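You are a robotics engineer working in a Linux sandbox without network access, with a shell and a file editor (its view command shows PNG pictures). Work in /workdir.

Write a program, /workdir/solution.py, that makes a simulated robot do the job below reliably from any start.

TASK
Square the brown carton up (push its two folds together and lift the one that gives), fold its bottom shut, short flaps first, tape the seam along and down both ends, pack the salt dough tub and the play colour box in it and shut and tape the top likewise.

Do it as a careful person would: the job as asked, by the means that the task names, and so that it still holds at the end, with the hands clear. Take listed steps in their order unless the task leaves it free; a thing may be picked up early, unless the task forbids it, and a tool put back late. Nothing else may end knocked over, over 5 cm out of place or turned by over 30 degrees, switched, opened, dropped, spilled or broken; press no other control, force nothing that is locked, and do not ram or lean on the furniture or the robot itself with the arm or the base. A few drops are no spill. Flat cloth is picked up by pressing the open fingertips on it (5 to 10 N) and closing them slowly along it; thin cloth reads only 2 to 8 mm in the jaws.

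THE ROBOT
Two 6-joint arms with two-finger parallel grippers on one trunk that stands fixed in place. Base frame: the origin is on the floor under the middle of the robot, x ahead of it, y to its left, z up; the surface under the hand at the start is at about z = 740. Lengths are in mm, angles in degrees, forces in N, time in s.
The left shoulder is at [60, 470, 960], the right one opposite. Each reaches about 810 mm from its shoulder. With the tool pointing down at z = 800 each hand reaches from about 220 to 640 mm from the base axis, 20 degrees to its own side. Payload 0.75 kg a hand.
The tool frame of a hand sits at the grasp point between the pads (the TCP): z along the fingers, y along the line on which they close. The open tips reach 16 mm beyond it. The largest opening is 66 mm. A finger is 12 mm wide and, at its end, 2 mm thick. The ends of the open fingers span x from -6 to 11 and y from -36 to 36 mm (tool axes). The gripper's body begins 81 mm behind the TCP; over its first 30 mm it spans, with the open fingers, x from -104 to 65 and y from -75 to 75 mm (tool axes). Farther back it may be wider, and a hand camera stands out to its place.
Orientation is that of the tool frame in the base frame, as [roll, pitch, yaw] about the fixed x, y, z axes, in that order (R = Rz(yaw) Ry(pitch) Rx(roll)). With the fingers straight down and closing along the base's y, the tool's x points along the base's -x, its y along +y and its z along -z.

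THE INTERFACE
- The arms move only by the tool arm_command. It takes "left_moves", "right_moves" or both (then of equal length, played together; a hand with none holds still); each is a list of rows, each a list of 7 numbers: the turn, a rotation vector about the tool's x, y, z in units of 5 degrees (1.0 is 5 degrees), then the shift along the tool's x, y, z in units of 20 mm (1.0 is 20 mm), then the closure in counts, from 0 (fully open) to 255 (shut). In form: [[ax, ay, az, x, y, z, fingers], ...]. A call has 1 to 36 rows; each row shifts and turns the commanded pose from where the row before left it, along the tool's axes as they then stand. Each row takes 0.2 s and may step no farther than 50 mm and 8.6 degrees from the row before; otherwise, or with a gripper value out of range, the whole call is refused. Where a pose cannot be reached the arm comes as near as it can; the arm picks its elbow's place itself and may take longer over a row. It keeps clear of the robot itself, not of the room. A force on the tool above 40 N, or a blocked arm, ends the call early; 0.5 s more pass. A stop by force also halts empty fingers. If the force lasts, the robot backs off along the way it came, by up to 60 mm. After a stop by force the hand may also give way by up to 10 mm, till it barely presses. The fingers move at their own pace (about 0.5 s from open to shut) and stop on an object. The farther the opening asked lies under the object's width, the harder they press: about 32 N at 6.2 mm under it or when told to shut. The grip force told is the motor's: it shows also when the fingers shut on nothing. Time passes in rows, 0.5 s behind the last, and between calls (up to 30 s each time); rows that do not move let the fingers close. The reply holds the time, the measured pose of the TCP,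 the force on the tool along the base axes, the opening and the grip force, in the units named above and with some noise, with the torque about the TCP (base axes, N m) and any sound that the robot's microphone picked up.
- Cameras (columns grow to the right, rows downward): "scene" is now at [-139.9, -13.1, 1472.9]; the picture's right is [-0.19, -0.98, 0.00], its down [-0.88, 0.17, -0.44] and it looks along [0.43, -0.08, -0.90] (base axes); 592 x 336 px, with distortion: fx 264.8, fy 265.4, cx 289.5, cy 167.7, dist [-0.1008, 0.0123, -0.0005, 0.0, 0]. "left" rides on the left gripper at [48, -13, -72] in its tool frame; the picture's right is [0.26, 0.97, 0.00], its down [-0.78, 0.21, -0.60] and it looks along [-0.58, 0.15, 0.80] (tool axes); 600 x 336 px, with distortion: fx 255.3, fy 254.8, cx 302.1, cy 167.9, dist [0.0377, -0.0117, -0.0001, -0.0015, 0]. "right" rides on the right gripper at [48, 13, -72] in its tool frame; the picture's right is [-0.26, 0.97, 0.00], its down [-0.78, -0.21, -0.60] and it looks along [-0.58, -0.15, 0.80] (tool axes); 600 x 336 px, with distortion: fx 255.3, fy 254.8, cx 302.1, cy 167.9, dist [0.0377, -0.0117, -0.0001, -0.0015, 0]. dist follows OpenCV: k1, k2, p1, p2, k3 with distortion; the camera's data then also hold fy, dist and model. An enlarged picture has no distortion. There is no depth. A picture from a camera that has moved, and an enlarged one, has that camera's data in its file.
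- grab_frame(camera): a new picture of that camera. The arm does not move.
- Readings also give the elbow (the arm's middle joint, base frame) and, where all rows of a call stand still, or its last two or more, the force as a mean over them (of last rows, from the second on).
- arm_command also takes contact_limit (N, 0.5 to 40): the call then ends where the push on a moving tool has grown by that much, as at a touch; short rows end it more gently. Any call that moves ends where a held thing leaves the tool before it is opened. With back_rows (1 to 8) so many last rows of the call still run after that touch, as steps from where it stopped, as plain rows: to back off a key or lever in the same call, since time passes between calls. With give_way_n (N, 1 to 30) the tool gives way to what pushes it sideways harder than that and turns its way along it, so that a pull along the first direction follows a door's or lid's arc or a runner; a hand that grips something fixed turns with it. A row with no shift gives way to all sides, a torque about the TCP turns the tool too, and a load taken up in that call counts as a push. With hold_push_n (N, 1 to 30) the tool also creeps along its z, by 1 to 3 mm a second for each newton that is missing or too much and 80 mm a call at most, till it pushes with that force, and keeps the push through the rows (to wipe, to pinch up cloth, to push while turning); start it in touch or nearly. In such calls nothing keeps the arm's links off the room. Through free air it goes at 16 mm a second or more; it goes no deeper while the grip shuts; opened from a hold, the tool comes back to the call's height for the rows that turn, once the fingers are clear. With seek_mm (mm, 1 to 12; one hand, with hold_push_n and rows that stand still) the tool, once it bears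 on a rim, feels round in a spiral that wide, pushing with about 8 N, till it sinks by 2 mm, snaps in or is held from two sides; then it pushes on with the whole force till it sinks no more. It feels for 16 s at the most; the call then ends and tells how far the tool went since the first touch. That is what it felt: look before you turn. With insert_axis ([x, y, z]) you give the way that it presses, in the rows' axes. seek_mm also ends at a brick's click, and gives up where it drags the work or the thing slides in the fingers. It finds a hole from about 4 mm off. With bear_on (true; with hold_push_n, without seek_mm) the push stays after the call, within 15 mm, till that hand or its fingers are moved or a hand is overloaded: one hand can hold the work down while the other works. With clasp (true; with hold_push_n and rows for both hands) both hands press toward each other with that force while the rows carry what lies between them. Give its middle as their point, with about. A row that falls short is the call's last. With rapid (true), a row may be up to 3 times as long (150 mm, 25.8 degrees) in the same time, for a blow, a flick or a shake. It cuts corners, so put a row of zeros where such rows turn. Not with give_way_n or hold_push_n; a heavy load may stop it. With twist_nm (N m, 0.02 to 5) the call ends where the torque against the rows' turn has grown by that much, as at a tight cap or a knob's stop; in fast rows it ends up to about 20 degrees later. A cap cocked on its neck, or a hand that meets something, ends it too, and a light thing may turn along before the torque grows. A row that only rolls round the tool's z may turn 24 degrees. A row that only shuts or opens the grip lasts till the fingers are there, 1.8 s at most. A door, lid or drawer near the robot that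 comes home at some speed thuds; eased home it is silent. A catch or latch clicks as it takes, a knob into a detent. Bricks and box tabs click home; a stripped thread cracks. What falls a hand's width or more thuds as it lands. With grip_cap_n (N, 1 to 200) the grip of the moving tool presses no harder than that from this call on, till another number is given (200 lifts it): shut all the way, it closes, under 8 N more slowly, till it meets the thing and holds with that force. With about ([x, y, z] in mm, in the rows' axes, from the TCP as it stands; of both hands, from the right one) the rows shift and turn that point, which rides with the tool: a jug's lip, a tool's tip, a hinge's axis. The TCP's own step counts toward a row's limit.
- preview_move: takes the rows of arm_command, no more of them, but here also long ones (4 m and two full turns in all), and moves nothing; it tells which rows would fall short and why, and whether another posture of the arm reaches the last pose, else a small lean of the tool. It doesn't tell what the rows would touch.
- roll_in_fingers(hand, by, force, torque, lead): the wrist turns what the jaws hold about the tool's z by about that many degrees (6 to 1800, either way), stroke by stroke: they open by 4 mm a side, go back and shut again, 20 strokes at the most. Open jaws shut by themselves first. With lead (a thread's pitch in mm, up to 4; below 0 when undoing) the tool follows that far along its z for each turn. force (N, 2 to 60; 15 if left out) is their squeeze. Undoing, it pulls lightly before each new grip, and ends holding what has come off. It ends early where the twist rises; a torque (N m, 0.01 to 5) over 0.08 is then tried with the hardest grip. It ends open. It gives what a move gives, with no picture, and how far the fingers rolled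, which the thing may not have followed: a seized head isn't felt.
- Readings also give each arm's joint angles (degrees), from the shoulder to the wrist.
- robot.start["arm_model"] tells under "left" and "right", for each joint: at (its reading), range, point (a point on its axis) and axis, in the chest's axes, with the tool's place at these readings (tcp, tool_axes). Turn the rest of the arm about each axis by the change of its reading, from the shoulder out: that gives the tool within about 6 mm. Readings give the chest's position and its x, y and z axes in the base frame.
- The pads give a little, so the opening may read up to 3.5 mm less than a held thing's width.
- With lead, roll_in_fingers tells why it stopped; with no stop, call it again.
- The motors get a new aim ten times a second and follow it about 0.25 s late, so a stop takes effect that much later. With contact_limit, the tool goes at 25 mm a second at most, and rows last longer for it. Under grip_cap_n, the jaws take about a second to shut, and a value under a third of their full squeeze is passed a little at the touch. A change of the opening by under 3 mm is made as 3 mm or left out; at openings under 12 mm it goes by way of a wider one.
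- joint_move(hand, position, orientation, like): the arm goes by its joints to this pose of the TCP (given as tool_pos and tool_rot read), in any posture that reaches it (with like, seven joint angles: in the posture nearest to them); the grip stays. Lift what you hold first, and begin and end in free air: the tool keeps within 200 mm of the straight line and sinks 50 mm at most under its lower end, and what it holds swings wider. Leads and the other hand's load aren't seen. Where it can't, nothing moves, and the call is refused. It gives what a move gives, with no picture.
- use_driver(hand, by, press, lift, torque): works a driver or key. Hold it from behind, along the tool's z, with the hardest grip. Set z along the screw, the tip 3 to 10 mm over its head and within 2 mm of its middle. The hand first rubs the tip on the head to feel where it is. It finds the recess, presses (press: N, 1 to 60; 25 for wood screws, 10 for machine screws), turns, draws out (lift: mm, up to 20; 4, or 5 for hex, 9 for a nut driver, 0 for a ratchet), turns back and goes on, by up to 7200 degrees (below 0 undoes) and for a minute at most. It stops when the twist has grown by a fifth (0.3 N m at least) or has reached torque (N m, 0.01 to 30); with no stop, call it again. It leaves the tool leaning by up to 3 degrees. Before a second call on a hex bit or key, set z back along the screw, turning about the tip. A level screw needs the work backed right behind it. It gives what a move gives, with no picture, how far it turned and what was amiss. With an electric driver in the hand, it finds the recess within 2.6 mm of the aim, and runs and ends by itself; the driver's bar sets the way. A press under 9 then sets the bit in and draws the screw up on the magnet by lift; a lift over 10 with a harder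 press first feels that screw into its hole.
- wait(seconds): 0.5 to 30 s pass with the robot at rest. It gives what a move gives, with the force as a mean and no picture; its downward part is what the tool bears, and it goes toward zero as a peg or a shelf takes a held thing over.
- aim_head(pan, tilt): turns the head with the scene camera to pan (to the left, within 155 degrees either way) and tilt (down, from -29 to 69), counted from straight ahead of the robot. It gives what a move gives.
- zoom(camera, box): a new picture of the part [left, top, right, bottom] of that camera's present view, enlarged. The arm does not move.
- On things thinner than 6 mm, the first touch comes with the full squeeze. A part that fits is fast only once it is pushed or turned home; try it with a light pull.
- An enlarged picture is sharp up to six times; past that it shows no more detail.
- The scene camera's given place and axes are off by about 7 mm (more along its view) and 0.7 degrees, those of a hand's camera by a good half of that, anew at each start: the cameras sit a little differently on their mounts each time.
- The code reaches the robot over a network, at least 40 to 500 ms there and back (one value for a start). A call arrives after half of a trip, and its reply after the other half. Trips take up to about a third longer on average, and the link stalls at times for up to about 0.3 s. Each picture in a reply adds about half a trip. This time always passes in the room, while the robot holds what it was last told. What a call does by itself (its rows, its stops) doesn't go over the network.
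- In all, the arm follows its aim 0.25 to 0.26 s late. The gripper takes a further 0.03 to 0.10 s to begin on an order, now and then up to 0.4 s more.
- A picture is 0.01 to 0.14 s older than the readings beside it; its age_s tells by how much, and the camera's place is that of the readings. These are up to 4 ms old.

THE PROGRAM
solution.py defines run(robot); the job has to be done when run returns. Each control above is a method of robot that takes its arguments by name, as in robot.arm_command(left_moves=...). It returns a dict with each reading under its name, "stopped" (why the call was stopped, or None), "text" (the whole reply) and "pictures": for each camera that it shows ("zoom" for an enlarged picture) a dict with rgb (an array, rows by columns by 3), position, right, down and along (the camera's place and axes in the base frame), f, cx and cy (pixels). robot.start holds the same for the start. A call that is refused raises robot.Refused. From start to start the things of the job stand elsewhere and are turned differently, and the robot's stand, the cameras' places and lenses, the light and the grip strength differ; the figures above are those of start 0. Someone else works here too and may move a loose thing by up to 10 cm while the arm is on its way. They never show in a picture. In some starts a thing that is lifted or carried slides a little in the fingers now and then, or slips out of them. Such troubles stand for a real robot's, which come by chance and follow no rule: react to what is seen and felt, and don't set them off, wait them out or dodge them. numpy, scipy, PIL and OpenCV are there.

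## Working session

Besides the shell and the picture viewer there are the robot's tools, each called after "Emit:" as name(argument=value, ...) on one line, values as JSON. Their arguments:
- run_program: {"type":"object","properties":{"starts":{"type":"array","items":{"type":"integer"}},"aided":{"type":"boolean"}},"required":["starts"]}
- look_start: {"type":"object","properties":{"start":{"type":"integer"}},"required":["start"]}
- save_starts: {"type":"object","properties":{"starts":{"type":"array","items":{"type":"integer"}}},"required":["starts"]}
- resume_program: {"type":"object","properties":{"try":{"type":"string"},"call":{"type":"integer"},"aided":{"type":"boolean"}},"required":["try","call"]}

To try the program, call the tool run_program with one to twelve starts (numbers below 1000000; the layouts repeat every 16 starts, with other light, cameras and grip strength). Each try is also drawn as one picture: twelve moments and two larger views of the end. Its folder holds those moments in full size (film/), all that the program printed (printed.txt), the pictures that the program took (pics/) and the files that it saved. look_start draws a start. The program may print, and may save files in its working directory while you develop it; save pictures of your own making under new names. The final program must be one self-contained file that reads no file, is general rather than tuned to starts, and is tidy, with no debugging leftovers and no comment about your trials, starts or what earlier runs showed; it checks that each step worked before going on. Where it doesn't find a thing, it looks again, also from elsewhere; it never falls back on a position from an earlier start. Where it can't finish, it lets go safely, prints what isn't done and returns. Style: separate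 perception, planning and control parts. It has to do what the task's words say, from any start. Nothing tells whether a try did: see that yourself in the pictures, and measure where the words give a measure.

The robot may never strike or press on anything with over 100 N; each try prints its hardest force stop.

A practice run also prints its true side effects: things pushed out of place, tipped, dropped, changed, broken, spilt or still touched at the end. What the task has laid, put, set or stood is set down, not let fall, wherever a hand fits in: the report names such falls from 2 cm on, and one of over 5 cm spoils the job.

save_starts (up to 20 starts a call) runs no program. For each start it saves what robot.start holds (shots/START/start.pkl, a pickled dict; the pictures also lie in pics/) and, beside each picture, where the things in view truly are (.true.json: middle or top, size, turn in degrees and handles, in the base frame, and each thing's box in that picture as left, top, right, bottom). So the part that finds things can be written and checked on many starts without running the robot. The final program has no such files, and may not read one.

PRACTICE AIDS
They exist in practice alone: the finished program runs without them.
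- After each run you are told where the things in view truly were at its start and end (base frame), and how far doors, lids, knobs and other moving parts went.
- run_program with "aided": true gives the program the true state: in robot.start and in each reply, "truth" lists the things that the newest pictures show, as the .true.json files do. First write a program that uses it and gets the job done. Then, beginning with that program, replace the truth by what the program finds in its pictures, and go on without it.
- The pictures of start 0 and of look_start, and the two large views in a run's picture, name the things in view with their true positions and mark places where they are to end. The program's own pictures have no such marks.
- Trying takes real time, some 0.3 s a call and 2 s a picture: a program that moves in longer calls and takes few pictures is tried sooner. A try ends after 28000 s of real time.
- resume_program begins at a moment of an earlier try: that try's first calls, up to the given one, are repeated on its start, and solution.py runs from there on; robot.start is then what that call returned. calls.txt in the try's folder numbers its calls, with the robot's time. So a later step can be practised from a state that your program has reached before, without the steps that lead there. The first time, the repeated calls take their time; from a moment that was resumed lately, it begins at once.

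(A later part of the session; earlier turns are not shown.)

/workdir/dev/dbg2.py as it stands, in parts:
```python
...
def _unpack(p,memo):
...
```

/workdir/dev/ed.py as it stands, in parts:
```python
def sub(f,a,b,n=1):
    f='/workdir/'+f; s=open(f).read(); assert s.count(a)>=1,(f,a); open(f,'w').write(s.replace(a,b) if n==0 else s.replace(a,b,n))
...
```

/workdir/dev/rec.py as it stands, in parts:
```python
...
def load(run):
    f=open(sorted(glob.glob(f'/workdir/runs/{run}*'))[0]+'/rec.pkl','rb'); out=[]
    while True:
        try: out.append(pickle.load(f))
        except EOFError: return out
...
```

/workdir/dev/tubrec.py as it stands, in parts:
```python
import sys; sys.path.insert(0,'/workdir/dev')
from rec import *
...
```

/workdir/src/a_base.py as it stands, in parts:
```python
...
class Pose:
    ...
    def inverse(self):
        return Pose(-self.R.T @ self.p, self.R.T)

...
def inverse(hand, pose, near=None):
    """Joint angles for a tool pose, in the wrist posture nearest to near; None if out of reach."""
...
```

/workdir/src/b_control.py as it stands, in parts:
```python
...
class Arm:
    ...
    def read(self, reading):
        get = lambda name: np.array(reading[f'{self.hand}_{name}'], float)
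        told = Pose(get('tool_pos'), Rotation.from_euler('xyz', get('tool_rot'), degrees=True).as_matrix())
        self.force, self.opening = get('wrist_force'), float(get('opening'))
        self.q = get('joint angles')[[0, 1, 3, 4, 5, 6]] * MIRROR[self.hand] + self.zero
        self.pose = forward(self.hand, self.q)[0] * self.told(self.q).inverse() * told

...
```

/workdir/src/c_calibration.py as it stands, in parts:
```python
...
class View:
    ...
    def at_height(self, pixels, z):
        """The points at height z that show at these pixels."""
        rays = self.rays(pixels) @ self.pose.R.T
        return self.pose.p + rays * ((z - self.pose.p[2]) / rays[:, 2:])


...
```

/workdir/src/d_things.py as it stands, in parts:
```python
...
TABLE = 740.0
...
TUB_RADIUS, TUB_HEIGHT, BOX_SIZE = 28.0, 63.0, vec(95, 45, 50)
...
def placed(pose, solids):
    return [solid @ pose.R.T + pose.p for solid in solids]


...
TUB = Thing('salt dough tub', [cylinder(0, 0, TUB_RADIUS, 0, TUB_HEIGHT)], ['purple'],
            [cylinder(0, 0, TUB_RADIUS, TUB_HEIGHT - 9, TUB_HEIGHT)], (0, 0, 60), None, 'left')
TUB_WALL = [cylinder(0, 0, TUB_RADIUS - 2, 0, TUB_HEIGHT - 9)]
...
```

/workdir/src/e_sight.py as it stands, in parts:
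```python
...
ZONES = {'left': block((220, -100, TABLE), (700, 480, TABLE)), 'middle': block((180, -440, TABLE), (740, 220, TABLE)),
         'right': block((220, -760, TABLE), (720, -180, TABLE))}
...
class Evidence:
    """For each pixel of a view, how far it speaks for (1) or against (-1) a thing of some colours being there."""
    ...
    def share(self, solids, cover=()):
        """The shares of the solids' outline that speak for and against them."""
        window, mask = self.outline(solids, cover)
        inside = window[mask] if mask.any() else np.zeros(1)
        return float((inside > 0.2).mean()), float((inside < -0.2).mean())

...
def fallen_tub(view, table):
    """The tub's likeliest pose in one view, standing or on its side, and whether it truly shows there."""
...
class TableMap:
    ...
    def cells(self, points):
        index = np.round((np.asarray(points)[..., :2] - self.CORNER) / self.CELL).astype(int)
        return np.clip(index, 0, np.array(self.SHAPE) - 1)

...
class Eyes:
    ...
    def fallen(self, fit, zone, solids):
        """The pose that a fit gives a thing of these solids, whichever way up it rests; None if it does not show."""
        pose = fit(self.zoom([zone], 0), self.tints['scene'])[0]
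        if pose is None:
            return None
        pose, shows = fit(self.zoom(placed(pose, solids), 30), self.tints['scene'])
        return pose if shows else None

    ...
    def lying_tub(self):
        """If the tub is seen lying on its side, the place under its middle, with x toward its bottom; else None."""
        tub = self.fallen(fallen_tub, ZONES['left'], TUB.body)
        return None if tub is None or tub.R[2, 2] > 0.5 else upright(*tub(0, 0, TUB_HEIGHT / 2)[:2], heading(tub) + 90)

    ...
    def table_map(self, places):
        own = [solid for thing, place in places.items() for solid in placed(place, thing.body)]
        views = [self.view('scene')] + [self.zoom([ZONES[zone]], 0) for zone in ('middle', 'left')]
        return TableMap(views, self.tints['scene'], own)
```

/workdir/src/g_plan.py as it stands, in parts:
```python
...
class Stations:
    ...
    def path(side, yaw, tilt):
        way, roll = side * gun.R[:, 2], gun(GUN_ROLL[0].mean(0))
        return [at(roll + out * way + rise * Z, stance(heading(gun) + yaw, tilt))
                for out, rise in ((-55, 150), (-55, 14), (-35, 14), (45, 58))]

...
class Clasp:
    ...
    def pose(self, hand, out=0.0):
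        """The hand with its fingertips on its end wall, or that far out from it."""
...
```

```bash
cd /workdir && cat src/e_sight.py
```

```text
# ======================================================================== perception: colours and outlines

# Colours as tints against the table's.
PALETTE = {'table': (0, 0), 'grey': (0.13, -0.08), 'card': (0.36, -0.47), 'roll': (0.56, -0.92),
           'yellow': (0.22, -0.98), 'red': (1.2, -0.25), 'glossy red': (0.75, -0.1), 'purple': (0.52, 0.57),
           'blue': (-0.63, 0.55)}
# Parts of the table that fill one enlarged picture each.
ZONES = {'left': block((220, -100, TABLE), (700, 480, TABLE)), 'middle': block((180, -440, TABLE), (740, 220, TABLE)),
         'right': block((220, -760, TABLE), (720, -180, TABLE))}
BEHIND = block((480, -340, TABLE), (800, 120, TABLE + 60))
UNDER_GUN = block((180, -700, TABLE), (850, 200, TABLE + 100))


def tint(rgb):
    """Red and blue against green, and brightness, all as logarithms."""
    light = np.log(np.asarray(rgb, np.float32) + 4)
    return np.stack([light[..., 0] - light[..., 1], light[..., 2] - light[..., 1], light.max(-1)], -1)


def tints(view, table):
    """The tint of each pixel against that of the table."""
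    return tint(cv2.GaussianBlur(view.rgb.astype(np.float32), (0, 0), 0.9)) - table


def table_tint(views):
    """The tint of the table top, which is the bluest of what fills much of it."""
    grid = np.stack(np.meshgrid(np.arange(290, 500, 6), np.arange(-450, 450, 6), TABLE), -1).reshape(-1, 3)
    samples = []
    for view in views:
        pixels = view.project(grid).round().astype(int)
        pixels = pixels[(pixels >= 0).all(1) & (pixels < view.size).all(1)]
        samples.append(tint(cv2.blur(view.rgb, (3, 3))[pixels[:, 1], pixels[:, 0]]))
    samples = np.vstack(samples)
    samples = samples[samples[:, 2] > np.percentile(samples[:, 2], 90) - 0.45]
    blueness = samples[:, 1] - samples[:, 0]
    return np.median(samples[blueness > np.percentile(blueness, 85) - 0.1], axis=0)


class Evidence:
    """For each pixel of a view, how far it speaks for (1) or against (-1) a thing of some colours being there."""

    def __init__(self, view, table, colours, neutral=()):
        seen = tints(view, table)
        distance = {name: np.hypot(seen[..., 0] - u, seen[..., 1] - v) for name, (u, v) in PALETTE.items()}
        nearest = lambda names: np.min([distance[name] for name in names], axis=0)
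        own, other = nearest(colours), nearest([name for name in PALETTE if name not in colours])
        self.view, self.weights = view, np.clip(2 * (other - own) / (other + own), -1, 1)
        self.weights[(seen[..., 2] < -0.55) & (nearest(('grey', 'table')) < np.minimum(own, 0.25))] = 0
        if neutral:
            self.weights[nearest(neutral) <= np.minimum(own, other)] = 0

    def outline(self, solids, cover=()):
        """The weights round the solids' outline, and a mask of the outline, less what other solids cover."""
        corners = [self.view.project(solid) for solid in (*solids, *cover)]
        low = np.clip(np.floor(np.vstack(corners).min(0)), 0, self.view.size - 1).astype(int)
        high = np.clip(np.ceil(np.vstack(corners).max(0)), 0, self.view.size - 1).astype(int) + 1
        window = self.weights[low[1]:high[1], low[0]:high[0]]
        mask = np.zeros(window.shape, np.uint8)
        for i, points in enumerate(corners):
            hull = cv2.convexHull(np.clip((points - low) * 16, -1e5, 1e5).round().astype(np.int32))
            cv2.fillConvexPoly(mask, hull, int(i < len(solids)), cv2.LINE_8, 4)
        return window, mask.view(bool)

    def score(self, solids, cover=()):
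        window, mask = self.outline(solids, cover)
        return float(window[mask].sum())

    def share(self, solids, cover=()):
        """The shares of the solids' outline that speak for and against them."""
        window, mask = self.outline(solids, cover)
        inside = window[mask] if mask.any() else np.zeros(1)
        return float((inside > 0.2).mean()), float((inside < -0.2).mean())

    def fill_print(self, size, near=None):
        """Take no notice of specks of other colours, up to this size in mm."""
        point = self.view.at_height(self.view.size / 2, TABLE)[0] if near is None else near
        distance = (point - self.view.pose.p) @ self.view.pose.R[:, 2]
        width = 2 * int(size * self.view.focal[0] / np.clip(distance, 90, 1000) / 2) + 3
        self.weights = cv2.morphologyEx(self.weights, cv2.MORPH_CLOSE,
                                        cv2.getStructuringElement(cv2.MORPH_ELLIPSE, (width, width)))

    def overrule(self, solids, weight):
        window, mask = self.outline(solids)
        window[mask] = weight

    def discount(self, backdrop):
        """Take no notice of the colour where an earlier view from the same place showed it already."""
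        mapping = backdrop.view.matrix() @ backdrop.view.pose.R.T @ self.view.pose.R @ np.linalg.inv(self.view.matrix())
        before = cv2.warpPerspective(cv2.dilate(backdrop.weights, np.ones((3, 3))), mapping, self.weights.shape[::-1],
                                     flags=cv2.WARP_INVERSE_MAP | cv2.INTER_LINEAR, borderValue=-1)
        self.weights[(before > -0.2) & (self.weights > 0)] = 0

    def blobs(self, z, least_area):
        """Where the patches of the colour lie, if they are at height z and as large as that (in mm2)."""
        count, _, stats, centres = cv2.connectedComponentsWithStats((self.weights > 0.3).astype(np.uint8))
        places = self.view.at_height(centres[1:], z) if count > 1 else np.zeros((0, 3))
        pixel = np.linalg.norm(places - self.view.pose.p, axis=1) / self.view.focal[0]
        return places[stats[1:, cv2.CC_STAT_AREA] * pixel ** 2 > least_area]


def best_fit(score, starts, steps, rounds=2):
    """The values near the best of the starts that score the highest."""
    values, steps = np.array(max(starts, key=score), float), np.asarray(steps, float)
    for size in 0.4 ** np.arange(rounds):
        simplex = np.vstack([np.zeros(len(steps)), np.eye(len(steps))]) * size
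        values = values + steps * minimize(
            lambda change: -score(values + steps * change), simplex[0], method='Nelder-Mead',
            options=dict(initial_simplex=simplex - size / 3, xatol=0.02, fatol=1e9, adaptive=len(steps) > 3)).x
    return values


def locate(thing, view, table, near=None):
    """The likeliest place of a thing on the table in one view, and whether it truly shows there."""
    evidence = Evidence(view, table, thing.colours)
    if thing.printed:
        evidence.fill_print(22, near and near(0, 0, BOX_SIZE[2]))
    count = 3 if thing.symmetry else 2
    marks = lambda values: placed(upright(*values), thing.marks)
    if near is None:
        starts = [(*(place - about_z(yaw) @ thing.anchor)[:2], yaw)[:count]
                  for place in evidence.blobs(TABLE + thing.anchor[2], 800) if 150 < place[0] < 750
                  for yaw in (np.arange(-0.5, 0.5, 1 / 24) * thing.symmetry if thing.symmetry else [0])]
    else:
        starts = [(*near.p[:2], heading(near))[:count]]
    if not starts:
        return None, False
    values = best_fit(lambda values: evidence.score(marks(values)), starts, [12, 12, 8][:count], rounds=3)
    shown, against = evidence.share(marks(values))
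    return upright(*values), shown > 0.45 and against < 0.22


def held_gun(view, table, tool, hold):
    """The tool's pose in the frame of the gun that it holds, starting from a guess; None if no gun shows there."""
    red, whole = Evidence(view, table, RED), Evidence(view, table, [*RED, 'roll', 'card'])
    changed = lambda values: hold.turned(values[0] * Y, GUN_HANDLE) + values[1] * X
    parts = lambda values, solids: placed(tool * changed(values).inverse(), solids)
    score = lambda values: red.score(parts(values, GUN_RED)) + whole.score(parts(values, GUN_RED + GUN_ROLL + GUN_TAPE))
    values = best_fit(score, list(product(range(-20, 21, 5), range(-45, 16, 10))), (6, 10), 3)
    shown, against = whole.share(parts(values, GUN_ROLL + GUN_TAPE))
    return changed(values) if shown > 0.6 and against < 0.15 else None


def best_rest(score, rests, mark, patches):
    """The best pose of a thing on the table in any of its rests; patches(z) tells where its point mark may lie."""
    fits = []
    for rest in rests:
        anchor = rest(mark)
        starts = [(*(place - about_z(yaw) @ anchor)[:2], yaw)
                  for place in patches(TABLE + anchor[2]) if 100 < place[0] < 850 for yaw in range(0, 360, 15)]
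        if starts:
            best = best_fit(lambda values: score(upright(*values) * rest), starts, (15, 15, 8), 3)
            fits.append(upright(*best) * rest)
    return max(fits, key=score, default=None)


def fallen_gun(view, table):
    """The gun's likeliest pose in one view, whichever way up it rests, and whether it truly shows there."""
    red, whole = Evidence(view, table, RED), Evidence(view, table, [*RED, 'roll'], ['card'])

    def parts(gun):
        side = gun.inverse()(view.pose.p)[2]
        return (placed(gun, GUN_RED if side > GUN_MIDDLE else GUN_RED[:1]), placed(gun, GUN_RED + GUN_ROLL + GUN_TAPE),
                placed(gun, GUN_PLATE if side < -GUN_MIDDLE else []))

    def score(gun):
        handle, body, plate = parts(gun)
        return red.score(handle, plate) + whole.score(body, plate)

    gun = best_rest(score, GUN_RESTS, GUN_RED[0].mean(0), lambda z: [p for p in red.blobs(z, 500) if p[1] < 200])
    if gun is None:
        return None, False
    handle, body, plate = parts(gun)
    return gun, red.share(handle, plate)[0] > 0.3 and whole.share(body, plate)[1] < 0.25


def fallen_tub(view, table):
    """The tub's likeliest pose in one view, standing or on its side, and whether it truly shows there."""
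    purple, white = Evidence(view, table, TUB.colours), Evidence(view, table, ['grey'], ['card'])

    def parts(tub):
        lid, wall = placed(tub, TUB.marks), placed(tub, TUB_WALL)
        lid_ahead = tub.inverse()(view.pose.p)[2] > TUB_HEIGHT - 9
        return (lid, [] if lid_ahead else wall), (wall, lid if lid_ahead else [])

    def score(tub):
        lid, wall = parts(tub)
        return 2 * purple.score(*lid) + white.score(*wall)

    tub = best_rest(score, TUB_RESTS, TUB.anchor, lambda z: purple.blobs(z, 100))
    if tub is None:
        return None, False
    lid, wall = parts(tub)
    return tub, purple.share(*lid)[0] > 0.4 and white.share(*wall)[0] > 0.45


def lid_place(view, table, carton):
    """The shut carton's place, made exact across its length by its seam, or the tape on that, and its long edges."""
    seen = np.dstack([tints(view, table), Evidence(view, table, ['card', 'roll']).weights])
    along, edge = np.arange(-94, 95, 3.0), HALF_SIZE[1]

    def score(place):
        def line(across):
            points = np.stack(np.broadcast_arrays(along, across, LID - 1), -1) @ place.R.T + place.p
            return cv2.remap(seen, view.project(points)[None].astype(np.float32), None, cv2.INTER_LINEAR)[0]
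        beside = np.minimum(line(-3), line(3))
        steps = [(2 * (beside - line(0))[:, 2], beside), ((line(edge - 3) - line(edge + 2))[:, 2], line(edge - 3)),
                 ((line(3 - edge) - line(-2 - edge))[:, 3] / 5, line(3 - edge))]
        steps += [((line(21.5 * side) - line(26.5 * side))[:, :2] @ (0.5, -1), line(26.5 * side)) for side in (-1, 1)]
        return sum(np.clip(step, 0, 0.4) @ (card[:, 3] > 0) for step, card in steps)
    changes = product(np.arange(-12, 12.1, 1), np.arange(-7, 7.1, 0.5))
    return max((carton * upright(0, across, yaw, 0) for across, yaw in changes), key=score)


class TableMap:
    """Where things other than the job's own stand on the table, where its near edge is and where the leaflets begin."""

    CELL, CORNER, SHAPE = 4.0, vec(100, -760), (175, 350)

    def __init__(self, views, table, own_solids):
        grid = np.moveaxis(np.indices(self.SHAPE), 0, -1) * self.CELL + self.CORNER
        taken = np.ones(self.SHAPE, np.uint8)
        for view in views:
            seen = tints(view, table)
            own = np.zeros(seen.shape[:2], np.uint8)
            for solid in own_solids:
                cv2.fillConvexPoly(own, cv2.convexHull(view.project(solid).round().astype(np.int32)), 1)
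            bare = (np.hypot(seen[..., 0], seen[..., 1]) < 0.075) & (seen[..., 2] > -0.85)
            bare |= cv2.dilate(own, np.ones((13, 13), np.uint8)) > 0
            pixels = view.project(np.dstack([grid, np.full(self.SHAPE, TABLE)])).round().astype(int)
            shown = (pixels >= 0).all(-1) & (pixels < view.size).all(-1)
            taken[shown] = ~bare[pixels[shown, 1], pixels[shown, 0]]
        taken = cv2.morphologyEx(taken, cv2.MORPH_OPEN, np.ones((3, 3), np.uint8))
        x, y = grid[:, 0, 0], grid[0, :, 1]
        self.edge = float(np.percentile(x[np.argmin(taken[:, abs(y) < 300], axis=0)], 70))
        taken[x < self.edge + 16] = 0
        boards = cv2.morphologyEx(cv2.morphologyEx(taken, cv2.MORPH_CLOSE, np.ones((5, 5), np.uint8)), cv2.MORPH_OPEN,
                                  np.ones((20, 40), np.uint8)) * (x[:, None] > 440)
        self.taken, self.back_line = taken, np.where(boards.any(0), x[np.argmax(boards, axis=0)], x[-1])

    def cells(self, points):
        index = np.round((np.asarray(points)[..., :2] - self.CORNER) / self.CELL).astype(int)
        return np.clip(index, 0, np.array(self.SHAPE) - 1)

    def back(self, low, high):
        """The nearest x at which a leaflet begins between two values of y."""
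        first, last = self.cells([(0, low), (0, high)])[:, 1]
        return float(self.back_line[first:last + 1].min())


# ======================================================================== perception: looking

def tape_contrast(view, table, carton, places):
    """The least difference in tint between the carton's middle and its two sides, at places (along, height)."""
    seen = cv2.blur(tints(view, table), (7, 7))[..., :2]

    def tint_at(*point):
        column, row = np.clip(view.project(carton(*point)), 0, view.size - 1).astype(int)
        return seen[row, column]
    return min(np.linalg.norm(tint_at(along, 0, height) - tint_at(along, across, height))
               for along, height in places for across in (-48, 48))


class Eyes:
    """Takes pictures and finds the job's things in them."""

    def __init__(self, rig):
        self.rig, self.calibration, self.tints = rig, Calibration(), {}
        self.overview = self.backdrop = None

    def shot(self, camera, box=None):
        """The camera's name, its picture as the robot tells it, and the told joint angles of its arm."""
        if box is None:
            picture = self.rig.call('grab_frame', camera=camera)['pictures'][camera]
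        else:
            picture = self.rig.call('zoom', camera=camera, box=[int(v) for v in box])['pictures']['zoom']
        arm = self.rig.arms.get(camera)
        return camera, View(picture), arm and arm.measured_joints() - arm.zero

    def corrected(self, shot):
        camera, view, q = shot
        view = copy(view)
        view.pose = self.calibration.camera(camera, view.pose, q)
        return view

    def calibrate(self, shots):
        """Learn the joints' zeros, the cameras' places and the colour of the light. False if too little was seen."""
        sightings = self.calibration.fit(shots)
        for camera in ('scene', *HANDS):
            chosen = [i for i, shot in enumerate(shots) if shot[0] == camera]
            if sightings[chosen].sum() < 100:
                return False
            self.tints[camera] = table_tint([self.corrected(shots[i]) for i in chosen])
        self.overview = self.view('scene')
        return True

    def view(self, camera):
        return self.corrected(self.shot(camera))

    def zoom(self, solids, margin=12):
        """An enlarged view from the head that takes in these solids."""
        pixels, size = self.overview.project(np.vstack(solids)), self.overview.size
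        scale = np.clip(((np.ptp(pixels, axis=0) + 2 * margin) / size).max(), 1 / 6, 1)
        low = np.clip((pixels.min(0) + pixels.max(0) - size * scale) / 2, 0, size * (1 - scale))
        return self.corrected(self.shot('scene', [*low, *(low + size * scale)]))

    def find(self, thing, camera='scene', near=None):
        """Where a thing stands on the table; None if this camera does not show it."""
        table = self.tints[camera]
        if camera != 'scene':
            place, shows = locate(thing, self.view(camera), table, near)
            return place if shows else None
        for zone in [None] * (near is not None) + sorted(ZONES, key=lambda name: name != thing.zone):
            place = locate(thing, self.zoom([ZONES[zone]], 0), table)[0] if zone else near
            if place is not None:
                place, shows = locate(thing, self.zoom(placed(place, thing.body)), table, place)
                if shows:
                    return place
        return None

    def fit(self, shape, starts, steps, colours=('card',), neutral=()):
        """The values of a shape that fit the head's view the best; None if the shape does not show."""
        view = self.zoom([solid for start in starts for solid in shape(*start)], 22)
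        evidence = Evidence(view, self.tints['scene'], colours, neutral)
        evidence.discount(self.backdrop)
        values = best_fit(lambda values: evidence.score(shape(*values)), starts, steps, rounds=3)
        shown, against = evidence.share(shape(*values))
        return values if shown > 0.45 and against < 0.12 else None

    def tube(self, near):
        """The place of the lying carton and the angle that its walls are raised by."""
        shape = lambda x, y, yaw, angle: placed(upright(x, y, yaw), lying_tube(np.clip(angle, 0, 135)))
        starts = [(near.p[0], near.p[1] + dy, heading(near), angle)
                  for dy in range(-60, 61, 20) for angle in range(2, 120, 11)]
        values = self.fit(shape, starts, (12, 12, 6, 10))
        return (None, None) if values is None else (upright(*values[:3]), np.clip(values[3], 0, 135))

    def carton(self, near, upper, lower):
        """The place of the standing carton's middle, with its upper and lower flaps at these angles."""
        place = lambda x, y, yaw: upright(x, y, yaw, TABLE + (LID if lower == SHUT_END else RIM))
        shape = lambda x, y, yaw, skew: placed(place(x, y, yaw), carton_parts(upper, lower, np.clip(skew, -14, 14)))
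        starts = [(near.p[0] + dx, near.p[1] + dy, heading(near) + yaw, 0)
                  for dx, dy, yaw in product((-25, 0, 25), (-25, 0, 25), range(-90, 90, 15))]
        values = self.fit(shape, starts, (12, 12, 6, 4), ('card', 'roll'), ('yellow', 'purple'))
        return None if values is None else place(*values[:2], 112 + wrap(values[2] - 112, 180))

    def shut_carton(self, near, lower):
        """The place of the standing carton whose upper end is shut; the place given, if that does not show."""
        carton = self.carton(near, SHUT_END, lower) or near
        view = self.zoom(placed(carton, [block(HALF_SIZE * (-1, -1, 1), HALF_SIZE)]), 16)
        return lid_place(view, self.tints['scene'], carton)

    def seam_taped(self, carton):
        """Whether tape shows all along the seam on top."""
        view = self.zoom(placed(carton, [block(HALF_SIZE * (-1, -1, 0), HALF_SIZE)]))
        return tape_contrast(view, self.tints['scene'], carton, [(along, LID) for along in range(-80, 81, 20)]) > 0.15

    def end_taped(self, carton, hand):
        """Whether tape shows down the end that this hand is looking at."""
        places = [(SIDE[hand] * HALF_SIZE[0], height) for height in (16, 26, 36)]
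        return tape_contrast(self.view(hand), self.tints[hand], carton, places) > 0.055

    def inside(self, thing, carton):
        """Whether the tub or the box shows within the open carton."""
        mouth = placed(carton, [block((-LENGTH / 2, -WIDTH / 2, RIM), (LENGTH / 2, WIDTH / 2, RIM))])
        return Evidence(self.zoom(mouth), self.tints['scene'], thing.colours).share(mouth)[0] > 0.012

    def gun_hold(self, tool, guess):
        """The pose of the tool in the frame of the gun that hangs from it."""
        view = self.zoom(placed(tool * guess.inverse(), GUN_RED + GUN_TAPE), 22)
        return held_gun(view, self.tints['scene'], tool, guess)

    def fallen(self, fit, zone, solids):
        """The pose that a fit gives a thing of these solids, whichever way up it rests; None if it does not show."""
        pose = fit(self.zoom([zone], 0), self.tints['scene'])[0]
        if pose is None:
            return None
        pose, shows = fit(self.zoom(placed(pose, solids), 30), self.tints['scene'])
        return pose if shows else None

    def fallen_gun(self):
        return self.fallen(fallen_gun, UNDER_GUN, GUN_RED + GUN_TAPE)

    def lying_tub(self):
        """If the tub is seen lying on its side, the place under its middle, with x toward its bottom; else None."""
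        tub = self.fallen(fallen_tub, ZONES['left'], TUB.body)
        return None if tub is None or tub.R[2, 2] > 0.5 else upright(*tub(0, 0, TUB_HEIGHT / 2)[:2], heading(tub) + 90)

    def note_backdrop(self, table_map):
        """Remember where the leaflets behind the work are printed in the carton's colour."""
        self.backdrop = Evidence(self.zoom([BEHIND], 0), self.tints['scene'], ['card'])
        self.backdrop.overrule([block((0, -900, TABLE), (table_map.back(-250, 0) + 4, 900, TABLE))], -1)

    def table_map(self, places):
        own = [solid for thing, place in places.items() for solid in placed(place, thing.body)]
        views = [self.view('scene')] + [self.zoom([ZONES[zone]], 0) for zone in ('middle', 'left')]
        return TableMap(views, self.tints['scene'], own)
```

```bash
cd /workdir && cat dev/t_right.py | head -40; ls runs/*/*_ftub.pkl | wc -l; cat dev/x_full.py | head -80; sed -n 1,97p src/d_things.py
```

```text
import sys,os,glob,pickle,zlib,base64
os.chdir('/tmp')
src=''.join(open('/workdir/'+f).read() for f in 'src/a_base.py src/d_things.py src/c_calibration.py src/e_sight.py src/g_plan.py src/b_control.py src/h_job.py dev/dbg2.py'.split())
exec(src)
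def job_of(d,k):
    n,s=open(f'{d}/ck_{k}.txt').read().split(); return _unpack(pickle.loads(zlib.decompress(base64.b64decode(s)))[0],{})
def bend(hand,pose):
    q=inverse(hand,pose); return -99 if q is None else q[4]*cosd(q[3]/2)
def plans(room,tub,turn_,tilts):
    standing=upright(*tub(0,0,31)[:2]); out=[]
    for hand in ('left',):
        for t0 in tilts:
            for sg in (1,-1):
                grip=tub*Bite(8*sg,32,sg*(90-t0)).grip(Pose(),180*(sg<0))
                e=min(room.ease(hand,[grip,grip+HOVER]),3*(bend(hand,grip)-8))
                if e<-16: continue
                e2=best_grip(room,hand,TUB,standing,[Bite(8*sg,32+(90-turn_)*.3,sg*(turn_-t0))])[0]
                out.append((min(e,e2),t0*sg))
    return max(out,default=(-99,0))
rng=np.random.default_rng(0); R={}
for d in sorted(glob.glob('/workdir/runs/150_*'))[:8]:
    job=job_of(d,9); room=job.room(TUB,FLAT_CARTON); place=job.places[TUB]; n=0
    while n<5:
        lie=upright(*(place.p[:2]+rng.uniform(-70,70,2)),rng.uniform(0,360))*Pose(-31*X)*Pose(27*Z,about_y(90))
        if room.gap(footprint(placed(lie,TUB.body))).min()<3 or lie.p[0]<room.edge+30: continue
        n+=1
        for key in ((90,(20,30,45,60)),(70,(0,15,30,45))): R.setdefault(key,[]).append(plans(room,lie,*key))
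for k,v in R.items(): print(k,[(round(e),t) for e,t in sorted(v)])
164
def brief():
    b=truebox(); return (str(b[1].round().astype(int)) if b else '')+' '+' '.join(''.join(w[0] for w in n.split()[2:])+'=%.0f'%t['now'] for n,t in sorted(TRUTH.items()) if 'now' in t and 'carton' in n and abs(t['now'])>2.5 and abs(t['now']-90)>3)+' t%d'%TRUTH['brown carton']['tilt']
def carton(tag=''):
    if tag and 'brown carton' in TRUTH: log('   T',tag,brief())
def wrap_m(cls,name,after=None,before=None):
    f=getattr(cls,name)
    def g(self,*a,**k):
        before and before(self,*a,**k)
        r=f(self,*a,**k); after and after(self,r,*a,**k); return r
    setattr(cls,name,g)
def _zoomed(name,after):
    f=getattr(Eyes,name)
    def g(self,*a,**k):
        z=self.zoom; got=[]
        self.zoom=lambda *aa:(got.append(z(*aa)),got[-1])[1]
        try: r=f(self,*a,**k)
        finally: del self.zoom
        keep(name,got[0].rgb[:,:,::-1]); _pk.dump(_pack((got[0],self.tints,a,dict(TRUTH),r),set()),open(f"{D['calls']:04d}_{name}.pkl",'wb')); after(r,*a,**k); return r
    setattr(Eyes,name,g)
_tc=tape_contrast
FORCE_FAR=False
def tape_contrast(view,table,c,places):
    r=_tc(view,table,c,places); name='seam' if len(places)>5 else 'near' if places[0][0]>0 else 'far'
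    _pk.dump(_pack((view,table,c,dict(TRUTH),r),set()),open(f"{D['calls']:04d}_{name}.pkl",'wb')); log('  ',D['calls'],'taped',name,round(float(r),3))
    return 1 if FORCE_FAR and name=='far' else r
def _in(r,thing,c):
    t=TRUTH.get(thing.name); log('  ',D['calls'],'inside',r,t and (true_box().inverse()(t['centre']),t['tilt']))
_zoomed('inside',_in)
wrap_m(Job,'back_off',before=lambda self,*a:(log('  ',D['calls'],'BACK OFF',repr(D.get('why'))[:110]),keep('backoff',self.eyes.view('scene').rgb[:,:,::-1]),carton('back')))
def _stop_init(self,*a): Exception.__init__(self,*a); D['why']=(_where(),a)
Stopped.__init__=_stop_init
wrap_m(Job,'fold_short_flaps',after=lambda self,r,*a:(self.rig.call('wait',seconds=.5),carton('short')))
wrap_m(Job,'fold_long_flaps',after=lambda self,r:log('   held z',self.felt(self.left).inverse()(self.left.point())))
wrap_m(Job,'survey',after=lambda self,r:log('stations',*[s.p[:2] for s in (self.stations.squaring,self.stations.taping,self.stations.packing)],'edge',self.map.edge))
_wr=within_reach
def within_reach(h,p):
    r=_wr(h,p); d=np.linalg.norm(r.p-p.p)
    if d>3 and D.get('wr')!=_where(): D['wr']=_where(); log('   REACH',h,_where(),round(d))
    return r
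def _sq(self,r,place,angle,height):
    log('  ',D['calls'],'lift_fold',round(angle),height,'->','up' if r else 'NO')
wrap_m(Job,'lift_fold',after=_sq)
def _lt(self,r):
    log('  ',D['calls'],'lay_tape',r,D.pop('snaps',[]))
wrap_m(Job,'lay_tape',after=_lt)
_r3=Job.roll
def _roll3(self,*a,**k):
    r=_r3(self,*a,**k)
    if 'snap' in self.rig.reply['text']: D.setdefault('snaps',[]).append(tuple(int(v) for v in a[:2]))
    return r
Job.roll=_roll3
def gunstr():
    t=TRUTH.get('red tape gun'); return t and f"true {vec(*t['centre'])} y{t['yaw']:.0f} t{t['tilt']:.0f} h{t['handles'][0][2]:.0f}"
def _fg(r,view,table):
    g=r[0]; keep('fallen',draw(view,placed(g,GUN_RED+GUN_ROLL+GUN_TAPE) if g else []))
    if view.focal[0]>700 or not r[1]: log('  ',D['calls'],'fallen',g and (g.p.round(),round(heading(g)),g.R[2].round(1)),r[1],gunstr())
wrap_fn('fallen_gun',_fg)
for _n in ('topple_gun','fetch_gun'): wrap_m(Job,_n,after=lambda self,r,g,_n=_n:log('  ',D['calls'],_n,gunstr()))
Job.gun_fell=False
def tubstr():
    t=TRUTH['salt dough tub']; return f"true {vec(*t['centre'])} tilt {t['tilt']:.0f} yaw {t['yaw']:.0f}"
def _ft(r,view,table):
    g=r[0]; keep('ftub',draw(view,placed(g,TUB.marks+TUB_WALL) if g else [])); _pk.dump(_pack((view,table,dict(TRUTH)),set()),open(f"{D['calls']:04d}_ftub.pkl",'wb'))
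    log('  ',D['calls'],'ftub',g and (g(0,0,31.5).round(),round(heading(g)-90) if g.R[2,2]<.5 else 'up'),r[1],tubstr())
wrap_fn('fallen_tub',_ft)
wrap_m(Job,'stand_tub',after=lambda self,r,g:log('  ',D['calls'],'stand_tub',tubstr()))
wrap_fn('righting',lambda r,*a:log('   righting',round(r[0]),r[1],round(np.degrees(np.arccos(-r[2].R[2,2])))))


# ======================================================================== the things' shapes

TABLE = 740.0
LENGTH, WIDTH, HEIGHT, FLAP, BOARD = 200.0, 140.0, 96.0, 70.0, 3.5
FLAT = 2.0  # the angle of the side walls when the carton lies flat
LONG_CREASE, SHORT_CREASE = 380.0, 260.0  # the moments that fold the flaps, in N mm
TUB_RADIUS, TUB_HEIGHT, BOX_SIZE = 28.0, 63.0, vec(95, 45, 50)


def block(low, high):
    return np.array([[x, y, z] for x in (low[0], high[0]) for y in (low[1], high[1]) for z in (low[2], high[2])], float)


def cylinder(x, y, radius, low, high):
    return np.array([[x + radius * cosd(a), y + radius * sind(a), z] for a in range(0, 360, 15) for z in (low, high)])


def placed(pose, solids):
    return [solid @ pose.R.T + pose.p for solid in solids]


def upright(x, y, yaw=0.0, z=TABLE):
    return Pose((x, y, z), about_z(yaw))


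def heading(pose):
    return np.degrees(np.arctan2(pose.R[1, 0], pose.R[0, 0]))


def close_to(one, other, distance, angle):
    return np.linalg.norm((one.p - other.p)[:2]) < distance and abs(wrap(heading(one) - heading(other))) < angle


class Thing:
    """A thing that lies on the table: its body, and the coloured parts that it is known by."""

    def __init__(self, name, body, colours, marks, anchor, symmetry, zone, printed=False):
        self.name, self.body, self.colours, self.marks = name, body, colours, marks or body
        self.anchor, self.symmetry, self.zone, self.printed = vec(*anchor), symmetry, zone, printed


TUB = Thing('salt dough tub', [cylinder(0, 0, TUB_RADIUS, 0, TUB_HEIGHT)], ['purple'],
            [cylinder(0, 0, TUB_RADIUS, TUB_HEIGHT - 9, TUB_HEIGHT)], (0, 0, 60), None, 'left')
TUB_WALL = [cylinder(0, 0, TUB_RADIUS - 2, 0, TUB_HEIGHT - 9)]
TUB_RESTS = [Pose(), Pose((TUB_RADIUS - 1) * Z, turn(90 * X))]
BOX = Thing('play colour box', [block(BOX_SIZE * (-0.5, -0.5, 0), BOX_SIZE * (0.5, 0.5, 1))], ['yellow'],
            None, (0, 0, 28), 180, 'left', printed=True)
FLAT_CARTON = Thing('brown carton', [block((-118, -240, 3), (118, 100, 9))], ['card'], None, (0, -70, 6), 180, 'middle')

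# The tape gun, about its middle: x from the handle to the roller, z away from the side plate that it lies on.
GUN_MIDDLE, GUN_WEIGHT, RED = 29.0, 4.5, ['red', 'glossy red']
ROLLER, ROLLER_RADIUS = vec(141.5, -50.5, 0), 12.0
GUN_HANDLE, GUN_TOE, GUN_CENTRE = vec(-50, -18, -5), vec(150, -18, -29), vec(15, -5, -3)
GUN_RED = [block((-154, -28, -16), (-31, -8, 16)), cylinder(35, 10, 35.5, 25, 28)]
GUN_ROLL = [cylinder(35, 10, 52, -24, 26)]
GUN_TAPE = [np.vstack([cylinder(*ROLLER[:2], ROLLER_RADIUS, -24, 24), [(80, 35, -24), (80, 35, 24)]])]
GUN_NOSE = [block((80, -63, -29), (154, -26, 25))]
GUN = Thing('tape gun', placed(Pose(GUN_MIDDLE * Z), GUN_RED + GUN_ROLL + GUN_NOSE), RED,
            placed(Pose(GUN_MIDDLE * Z), GUN_RED), (-93, -18, 33), 360, 'right')
FALLEN_GUN, GUN_TAIL = copy(GUN), vec(-115, -18, -5)
GUN_PLATE = [np.column_stack([[(-45, -35), (-45, 22), (60, 30), (154, -45), (141, -63)], np.full(5, -GUN_MIDDLE)])]
GUN_RESTS = [Pose(height * Z, about_y(-pitch) @ turn(roll * X)) for height, pitch, roll in (
    (GUN_MIDDLE, 0, 0), (GUN_MIDDLE, 0, 180), (46, 7, 90), (51, 18, -90), (62, 0, -90), (76, -25, -90), (86, -48, -90))]


def lying_tube(angle):
    """The carton on its front wall, its side walls raised by angle, in the flat carton's frame."""
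    up, out = vec(0, -cosd(angle), sind(angle)), vec(0, sind(angle), cosd(angle)) * BOARD
    left, right = vec(0, LENGTH / 2, BOARD), vec(0, -LENGTH / 2, BOARD)
    section = [left - BOARD * Z, left + out, right - BOARD * Z, right - out]
    section += [point + WIDTH * up for point in (left + BOARD * Z, left + out, right + BOARD * Z, right - out)]
    return [np.array([point + x * X for point in section for x in (-HEIGHT / 2 - FLAP, HEIGHT / 2 + FLAP)])]


# An end of the carton is told by the angles of its short and its long flaps.
OPEN_END, CREASED_END, SHUT_END = (0, 0), (25, 0), (90, 90)


def carton_parts(upper, lower, skew=0.0):
    """The standing carton's walls and flaps about its middle, x along its length; upper and lower are its ends."""
    parts = []
    for yaw in (0, 90, 180, 270):
        long = yaw % 180 > 0
        out, half, crease = (WIDTH / 2, LENGTH / 2, HEIGHT / 2 + 1) if long else (LENGTH / 2, WIDTH / 2, HEIGHT / 2 - 3)
        side = [block((out, -half - 1, -crease), (out + BOARD, half + 1, crease))]
        for end, angles in ((1, upper), (-1, lower)):
            flap = block((0, 3 - half, 0), (BOARD, half - 3, FLAP)) @ about_y(-angles[long]).T
            side.append((flap + (out, 0, crease)) * (1, 1, end))
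        parts += [part @ about_z(yaw).T for part in side]
    return [part + np.outer(part[:, 1], X) * sind(skew) for part in parts]


# Heights over the carton's middle: of a shut end, and of the edges of open flaps.
LID, RIM = HEIGHT / 2 + 3, HEIGHT / 2 + 1 + FLAP
HALF_SIZE = vec(LENGTH / 2 + BOARD, WIDTH / 2 + BOARD, LID)
```

View /workdir/runs/159_start406/0060_ftub.png

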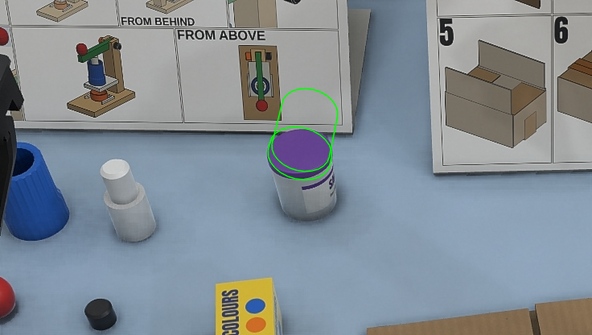

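```bash
cd /workdir && cat dev/ed.py; sed -n 1,189p src/a_base.py | grep -n "class View" -A40; ls -d runs/15[5-9]_*; ls runs/157_*/ | head -30
```

```text
def sub(f,a,b,n=1):
    f='/workdir/'+f; s=open(f).read(); assert s.count(a)>=1,(f,a); open(f,'w').write(s.replace(a,b) if n==0 else s.replace(a,b,n))
def between(f,a,b,new):
    """replace from the first a up to (not including) the next b"""
    f='/workdir/'+f; s=open(f).read(); i=s.index(a); j=len(s) if b is None else s.index(b,i+len(a)); open(f,'w').write(s[:i]+new+s[j:])
runs/155_start264
runs/156_start264
runs/157_start264
runs/158_start254
runs/159_start400
runs/159_start401
runs/159_start402
runs/159_start403
runs/159_start404
runs/159_start405
runs/159_start406
runs/159_start407
runs/159_start408
runs/159_start409
runs/159_start410
runs/159_start411
0360_carton.pkl
0360_carton.png
0361_ftub.pkl
0361_ftub.png
0362_ftub.pkl
0362_ftub.png
0363_tub.png
0364_tub.png
0366_tub.png
0380_carton.pkl
0380_carton.png
0381_ftub.pkl
0381_ftub.png
0382_ftub.pkl
0382_ftub.png
0395_ftub.pkl
0395_ftub.png
0396_ftub.pkl
0396_ftub.png
0397_tub.png
0398_tub.png
0400_tub.png
0414_carton.pkl
0414_carton.png
0415_ftub.pkl
0415_ftub.png
0416_ftub.pkl
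0416_ftub.png
0431_ftub.pkl
0431_ftub.png
```

```bash
cd /workdir && grep -n "class View" -A42 src/*.py | cut -d- -f3- | head -60; grep -n "class Room" -A50 src/g_plan.py; sed -n 120,145p src/g_plan.py
```

```text
src/c_calibration.py:5:class View:
    """A picture and the camera that took it."""

    def __init__(self, picture):
        self.rgb = np.ascontiguousarray(picture['rgb'])
        self.pose = Pose(picture['position'], np.column_stack([picture[k] for k in ('right', 'down', 'along')]))
        self.focal = vec(picture['f'], picture.get('fy', picture['f']))
        self.centre = vec(picture['cx'], picture['cy'])
        self.distortion = np.array(picture.get('dist', np.zeros(5)), float)
        self.size = vec(*self.rgb.shape[1::-1])

    def matrix(self):
        return np.array([[self.focal[0], 0, self.centre[0]], [0, self.focal[1], self.centre[1]], [0, 0, 1]])

    def rays(self, pixels):
        """Unit rays through pixels, in the camera's axes."""
        flat = cv2.undistortPointsIter(np.reshape(pixels, (-1, 1, 2)).astype(float), self.matrix(), self.distortion,
                                       None, None, (cv2.TERM_CRITERIA_COUNT, 20, 0)).reshape(-1, 2)
        rays = np.column_stack([flat, np.ones(len(flat))])
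        return rays / np.linalg.norm(rays, axis=1, keepdims=True)

    def project(self, points):
        local = (np.asarray(points, float) - self.pose.p) @ self.pose.R
        flat = local[..., :2] / np.maximum(local[..., 2:], 1e-6)
        r2 = np.minimum((flat ** 2).sum(-1, keepdims=True), 3.0)
        k1, k2, p1, p2 = self.distortion[:4]
        bent = flat * (1 + k1 * r2 + k2 * r2 ** 2 + 2 * (flat @ vec(p2, p1))[..., None]) + r2 * vec(p2, p1)
        return bent * self.focal + self.centre

    def at_height(self, pixels, z):
        """The points at height z that show at these pixels."""
        rays = self.rays(pixels) @ self.pose.R.T
        return self.pose.p + rays * ((z - self.pose.p[2]) / rays[:, 2:])


class Calibration:
    """Zero errors of the arms' joints and of the cameras' mounts, from pictures of the same things."""

    # Likely sizes of the errors: for each arm six joints, its camera's shift and turn; then the head camera's.
    SPREAD = np.r_[np.tile([1.5, 0.5, 0.5, 3, 2, 3, 2.5, 2.5, 2.5, 0.3, 0.3, 0.3], 2), 4, 4, 7, 0.5, 0.5, 0.5]

    def __init__(self):
        self.values = np.zeros(len(self.SPREAD))
57:class Room:
58-    """The free space over the table, with some of the job's things, and perhaps the open carton, standing on it."""
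59-
60-    def __init__(self, table_map, places, carton=None):
61-        self.map, self.edge, self.carton = table_map, table_map.edge, carton
62-        solids = [solid for thing, place in places.items() for solid in placed(place, thing.body)]
63-        taken = table_map.taken.copy()
64-        for solid in solids + ([] if carton is None else placed(carton, [block(-HALF_SIZE, HALF_SIZE)])):
65-            cv2.fillConvexPoly(taken, cv2.convexHull(table_map.cells(solid)[:, ::-1].astype(np.int32)), 1)
66-        self.distance = table_map.CELL * (cv2.distanceTransform(1 - taken, cv2.DIST_L2, 5)
67-                                          - cv2.distanceTransform(taken, cv2.DIST_L2, 5))
68-
69-    def gap(self, points):
70-        """How far points on the table lie from what stands there."""
71-        cells = self.map.cells(points)
72-        return self.distance[cells[..., 0], cells[..., 1]]
73-
74-    def clearance(self, points):
75-        """How near the nearest of these points in the air comes to the table, the platform, a leaflet or a thing."""
76-        x, _, z = points.T
77-        leaflet = self.map.back_line[self.map.cells(points)[:, 1]] + LEAFLET_SLOPE * (z - TABLE) - x
78-        gaps = [z - TABLE, np.maximum(x - PLATFORM_EDGE, z - PLATFORM_TOP), leaflet,
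79-                np.maximum(self.gap(points), z - CLUTTER_TOP)]
80-        if self.carton is not None:
81-            beside = (abs((points - self.carton.p) @ self.carton.R) - HALF_SIZE)[:, :2].max(1)
82-            gaps.append(np.maximum(beside, z - TABLE - LID - RIM) - 8)
83-        return np.min(gaps)
84-
85-    def ease(self, hand, poses, opening=66):
86-        """How comfortably a hand takes these poses; below zero it cannot."""
87-        margins = [25.0]
88-        for pose in poses:
89-            margins += [1.5 * (joint_margin(hand, pose) - 6), self.clearance(placed(pose, [hand_corners(opening)])[0])]
90-        return min(margins)
91-
92-
93-class Bite:
94-    """Where the fingertips take the tub or the box: how far ahead of its middle, how high, and at which tilt."""
95-
96-    def __init__(self, ahead, height, tilt):
97-        self.ahead, self.height, self.tilt = ahead, height, tilt
98-
99-    def grip(self, place, yaw):
100-        return at(place.p + about_z(yaw) @ vec(self.ahead, 0, self.height), stance(yaw, self.tilt))
101-
102-    def viewpoint(self, place, yaw):
103-        """The pose from which the hand's camera sees the thing before the grip."""
104-        pose = Bite(self.ahead, self.height, min(self.tilt, 35)).grip(place, yaw)
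105-        return pose + HOVER + 30 * pose.R[:, 0]
106-
107-
        return ease - 0.2 * abs(bite.tilt) - 0.2 * abs(bite.ahead) - 0.03 * twist + min(0, bend_ease(hand, pose))
    yaws = range(0, 360, 20) if thing is TUB else heading(place) + vec(0, 180)
    return max(((room.ease(hand, [bite.grip(place, yaw) + lift for lift in (0 * Z, HOVER)]), bite, yaw)
                for bite in bites for yaw in yaws), key=merit)


def righting(room, place):
    """The ease of turning the lying tub nearly upright, the hand for it, and that hand's poses before and after."""
    def plan(hand, tilt, side):
        grip = Bite(0, 16, side * tilt).grip(place, heading(place) + 90 * (1 - side))
        bite = Bite(0, 36, side * (tilt - 70))
        ease, _, yaw = best_grip(room, hand, TUB, place, [bite])
        ease = min(ease, room.ease(hand, [grip, grip + HOVER]), bend_ease(hand, grip))
        return ease, hand, grip, bite.grip(place, yaw)
    plans = (plan(*choice) for choice in product(HANDS, (15, 30, 45), (1, -1)))
    return first_good(plans, lambda plan: plan[0], 12)[0]


def stowing(carton, thing):
    """The left hand's pose that sets the tub or the box on the carton's floor; it leans the tub clear of the flaps."""
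    along, across, yaw, lean = (58, -20, 18, 16) if thing is TUB else (-10, -12, 0, 0)
    place, bite = carton * upright(along, across, yaw, 2 * BOARD - LID), PACKING[thing]
    return bite.grip(place, heading(place) - 90).turned(place.R @ Y * -lean, place(-TUB_RADIUS, 0, 0))


def packing_ease(room, thing, place):
```

```bash
cd /workdir && cat > /tmp/e1.py <<'EOF'
import sys; sys.path.insert(0,'/workdir/dev')
from ed import *
sub('src/e_sight.py','''def fallen_tub(view, table):
    """The tub's likeliest pose in one view, standing or on its side, and whether it truly shows there."""
    purple, white = Evidence(view, table, TUB.colours), Evidence(view, table, ['grey'], ['card'])
''','''def fallen_tub(view, table, table_map):
    """The tub's likeliest pose in one view, standing or on its side, and whether it truly shows there."""
    purple, white = Evidence(view, table, TUB.colours), Evidence(view, table, ['grey'], ['card'])
    white.weights[table_map.clutter(view) & (white.weights > 0)] = 0
''')
sub('src/e_sight.py','''    def back(self, low, high):
''','''    def clutter(self, view):
        """A mask of the pixels in which the head sees the leaflets and the things that are not the job's."""
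        points = view.at_height(np.indices(view.size.astype(int)).T, TABLE)
        rows, columns = self.cells(points).T
        return ((self.taken[rows, columns] > 0) | (points[:, 0] > self.back_line[columns])).reshape(view.rgb.shape[:2])

    def back(self, low, high):
''')
sub('src/e_sight.py','''    def lying_tub(self):
''','''    def lying_tub(self, table_map):
''')
sub('src/e_sight.py','''self.fallen(fallen_tub, ZONES['left'], TUB.body)''','''self.fallen(lambda view, table: fallen_tub(view, table, table_map), ZONES['left'], TUB.body)''')
EOF
python3 /tmp/e1.py
cat > dev/t_ftub.py <<'EOF'
import sys,os,glob,pickle,zlib,base64
os.chdir('/tmp')
src=''.join(open('/workdir/'+f).read() for f in 'src/a_base.py src/d_things.py src/c_calibration.py src/e_sight.py src/g_plan.py src/b_control.py src/h_job.py dev/dbg2.py'.split())
exec(src)
def job_of(d,k):
    n,s=open(f'{d}/ck_{k}.txt').read().split(); return _unpack(pickle.loads(zlib.decompress(base64.b64decode(s)))[0],{})
maps={}
for f in sorted(glob.glob('/workdir/runs/*/*_ftub.pkl')):
    d=os.path.dirname(f); base=d if '159' in d or int(os.path.basename(d).split('_')[0])>159 else '/workdir/runs/150_'+d.split('_')[-1]
    if base not in maps: maps[base]=job_of(base,2).map
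    view,table,T=_unpack(pickle.load(open(f,'rb')),{})
    if view.focal[0]<900: continue
    t=T.get('salt dough tub')
    tub,shows=fallen_tub(view,table,maps[base])
    if tub is None: print(f[14:],None); continue
    purple, white = Evidence(view, table, TUB.colours), Evidence(view, table, ['grey'], ['card'])
    white.weights[maps[base].clutter(view) & (white.weights > 0)] = 0
    lid, wall = placed(tub, TUB.marks), placed(tub, TUB_WALL)
    ah = tub.inverse()(view.pose.p)[2] > TUB_HEIGHT - 9
    lying=tub.R[2,2]<.5; tl=t['tilt']>45
    if lying or tl: print(f[14:],'lying' if lying else 'up',shows,'true tilt',round(t['tilt']),'err',np.round(tub(0,0,31.5)[:2]-t['centre'][:2]),np.round(purple.share(lid,[] if ah else wall),2),np.round(white.share(wall,lid if ah else []),2))
EOF
time python3 dev/t_ftub.py
```

```text
155_start264/0382_ftub.pkl lying True true tilt 87 err [ 5. -3.] [0.9 0. ] [0.9 0. ]
155_start264/0397_ftub.pkl lying True true tilt 87 err [ 5. -3.] [0.9 0.1] [0.8 0.1]
155_start264/0431_ftub.pkl lying True true tilt 87 err [ 7. -1.] [0.6 0.3] [0.8 0.1]
155_start264/0469_ftub.pkl lying True true tilt 87 err [ 6. -3.] [0.6 0.1] [0.8 0.1]
155_start264/0483_ftub.pkl lying True true tilt 87 err [ 6. -2.] [0.6 0.1] [0.8 0.1]
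155_start264/0513_ftub.pkl lying True true tilt 87 err [ 6. -2.] [0.5 0.2] [0.8 0.1]
156_start264/0380_ftub.pkl lying True true tilt 87 err [ 6. -2.] [0.9 0.1] [0.9 0.1]
156_start264/0393_ftub.pkl lying True true tilt 87 err [ 6. -3.] [0.9 0.1] [0.9 0.1]
156_start264/0406_ftub.pkl lying True true tilt 87 err [ 6. -2.] [0.9 0.1] [0.9 0.1]
156_start264/0419_ftub.pkl lying True true tilt 87 err [ 6. -3.] [0.9 0.1] [0.9 0.1]
156_start264/0433_ftub.pkl lying True true tilt 87 err [ 6. -2.] [0.9 0.1] [0.9 0.1]
156_start264/0447_ftub.pkl lying True true tilt 87 err [ 6. -3.] [0.9 0.1] [0.9 0.1]
156_start264/0461_ftub.pkl lying True true tilt 87 err [ 6. -3.] [0.9 0.1] [0.9 0.1]
157_start264/0382_ftub.pkl lying True true tilt 87 err [ 6. -2.] [0.9 0.1] [0.9 0.1]
157_start264/0416_ftub.pkl lying True true tilt 87 err [ 6. -3.] [0.9 0. ] [0.8 0.1]
157_start264/0451_ftub.pkl lying True true tilt 87 err [ 7. -2.] [0.6 0.2] [0.8 0.1]
157_start264/0503_ftub.pkl lying True true tilt 87 err [ 6. -3.] [0.9 0.1] [0.8 0.1]
158_start254/0429_ftub.pkl lying True true tilt 87 err [-2.  0.] [0.5 0.4] [0.9 0. ]
158_start254/0445_ftub.pkl lying True true tilt 87 err [-2.  1.] [0.5 0.3] [0.9 0. ]
158_start254/0483_ftub.pkl lying True true tilt 87 err [-1. -1.] [0.6 0.1] [0.8 0.1]
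158_start254/0519_ftub.pkl lying True true tilt 87 err [-0. -2.] [0.5 0.4] [0.8 0.1]
158_start254/0557_ftub.pkl lying True true tilt 87 err [-2.  1.] [0.5 0.5] [0.9 0. ]
159_start406/0060_ftub.pkl lying False true tilt 0 err [60. 14.] [0.9 0.1] [0.4 0. ]
159_start406/0075_ftub.pkl lying False true tilt 0 err [60. 11.] [0.9 0.1] [0.4 0. ]
real	0m26.523s
user	0m42.230s
sys	0m0.597s
```

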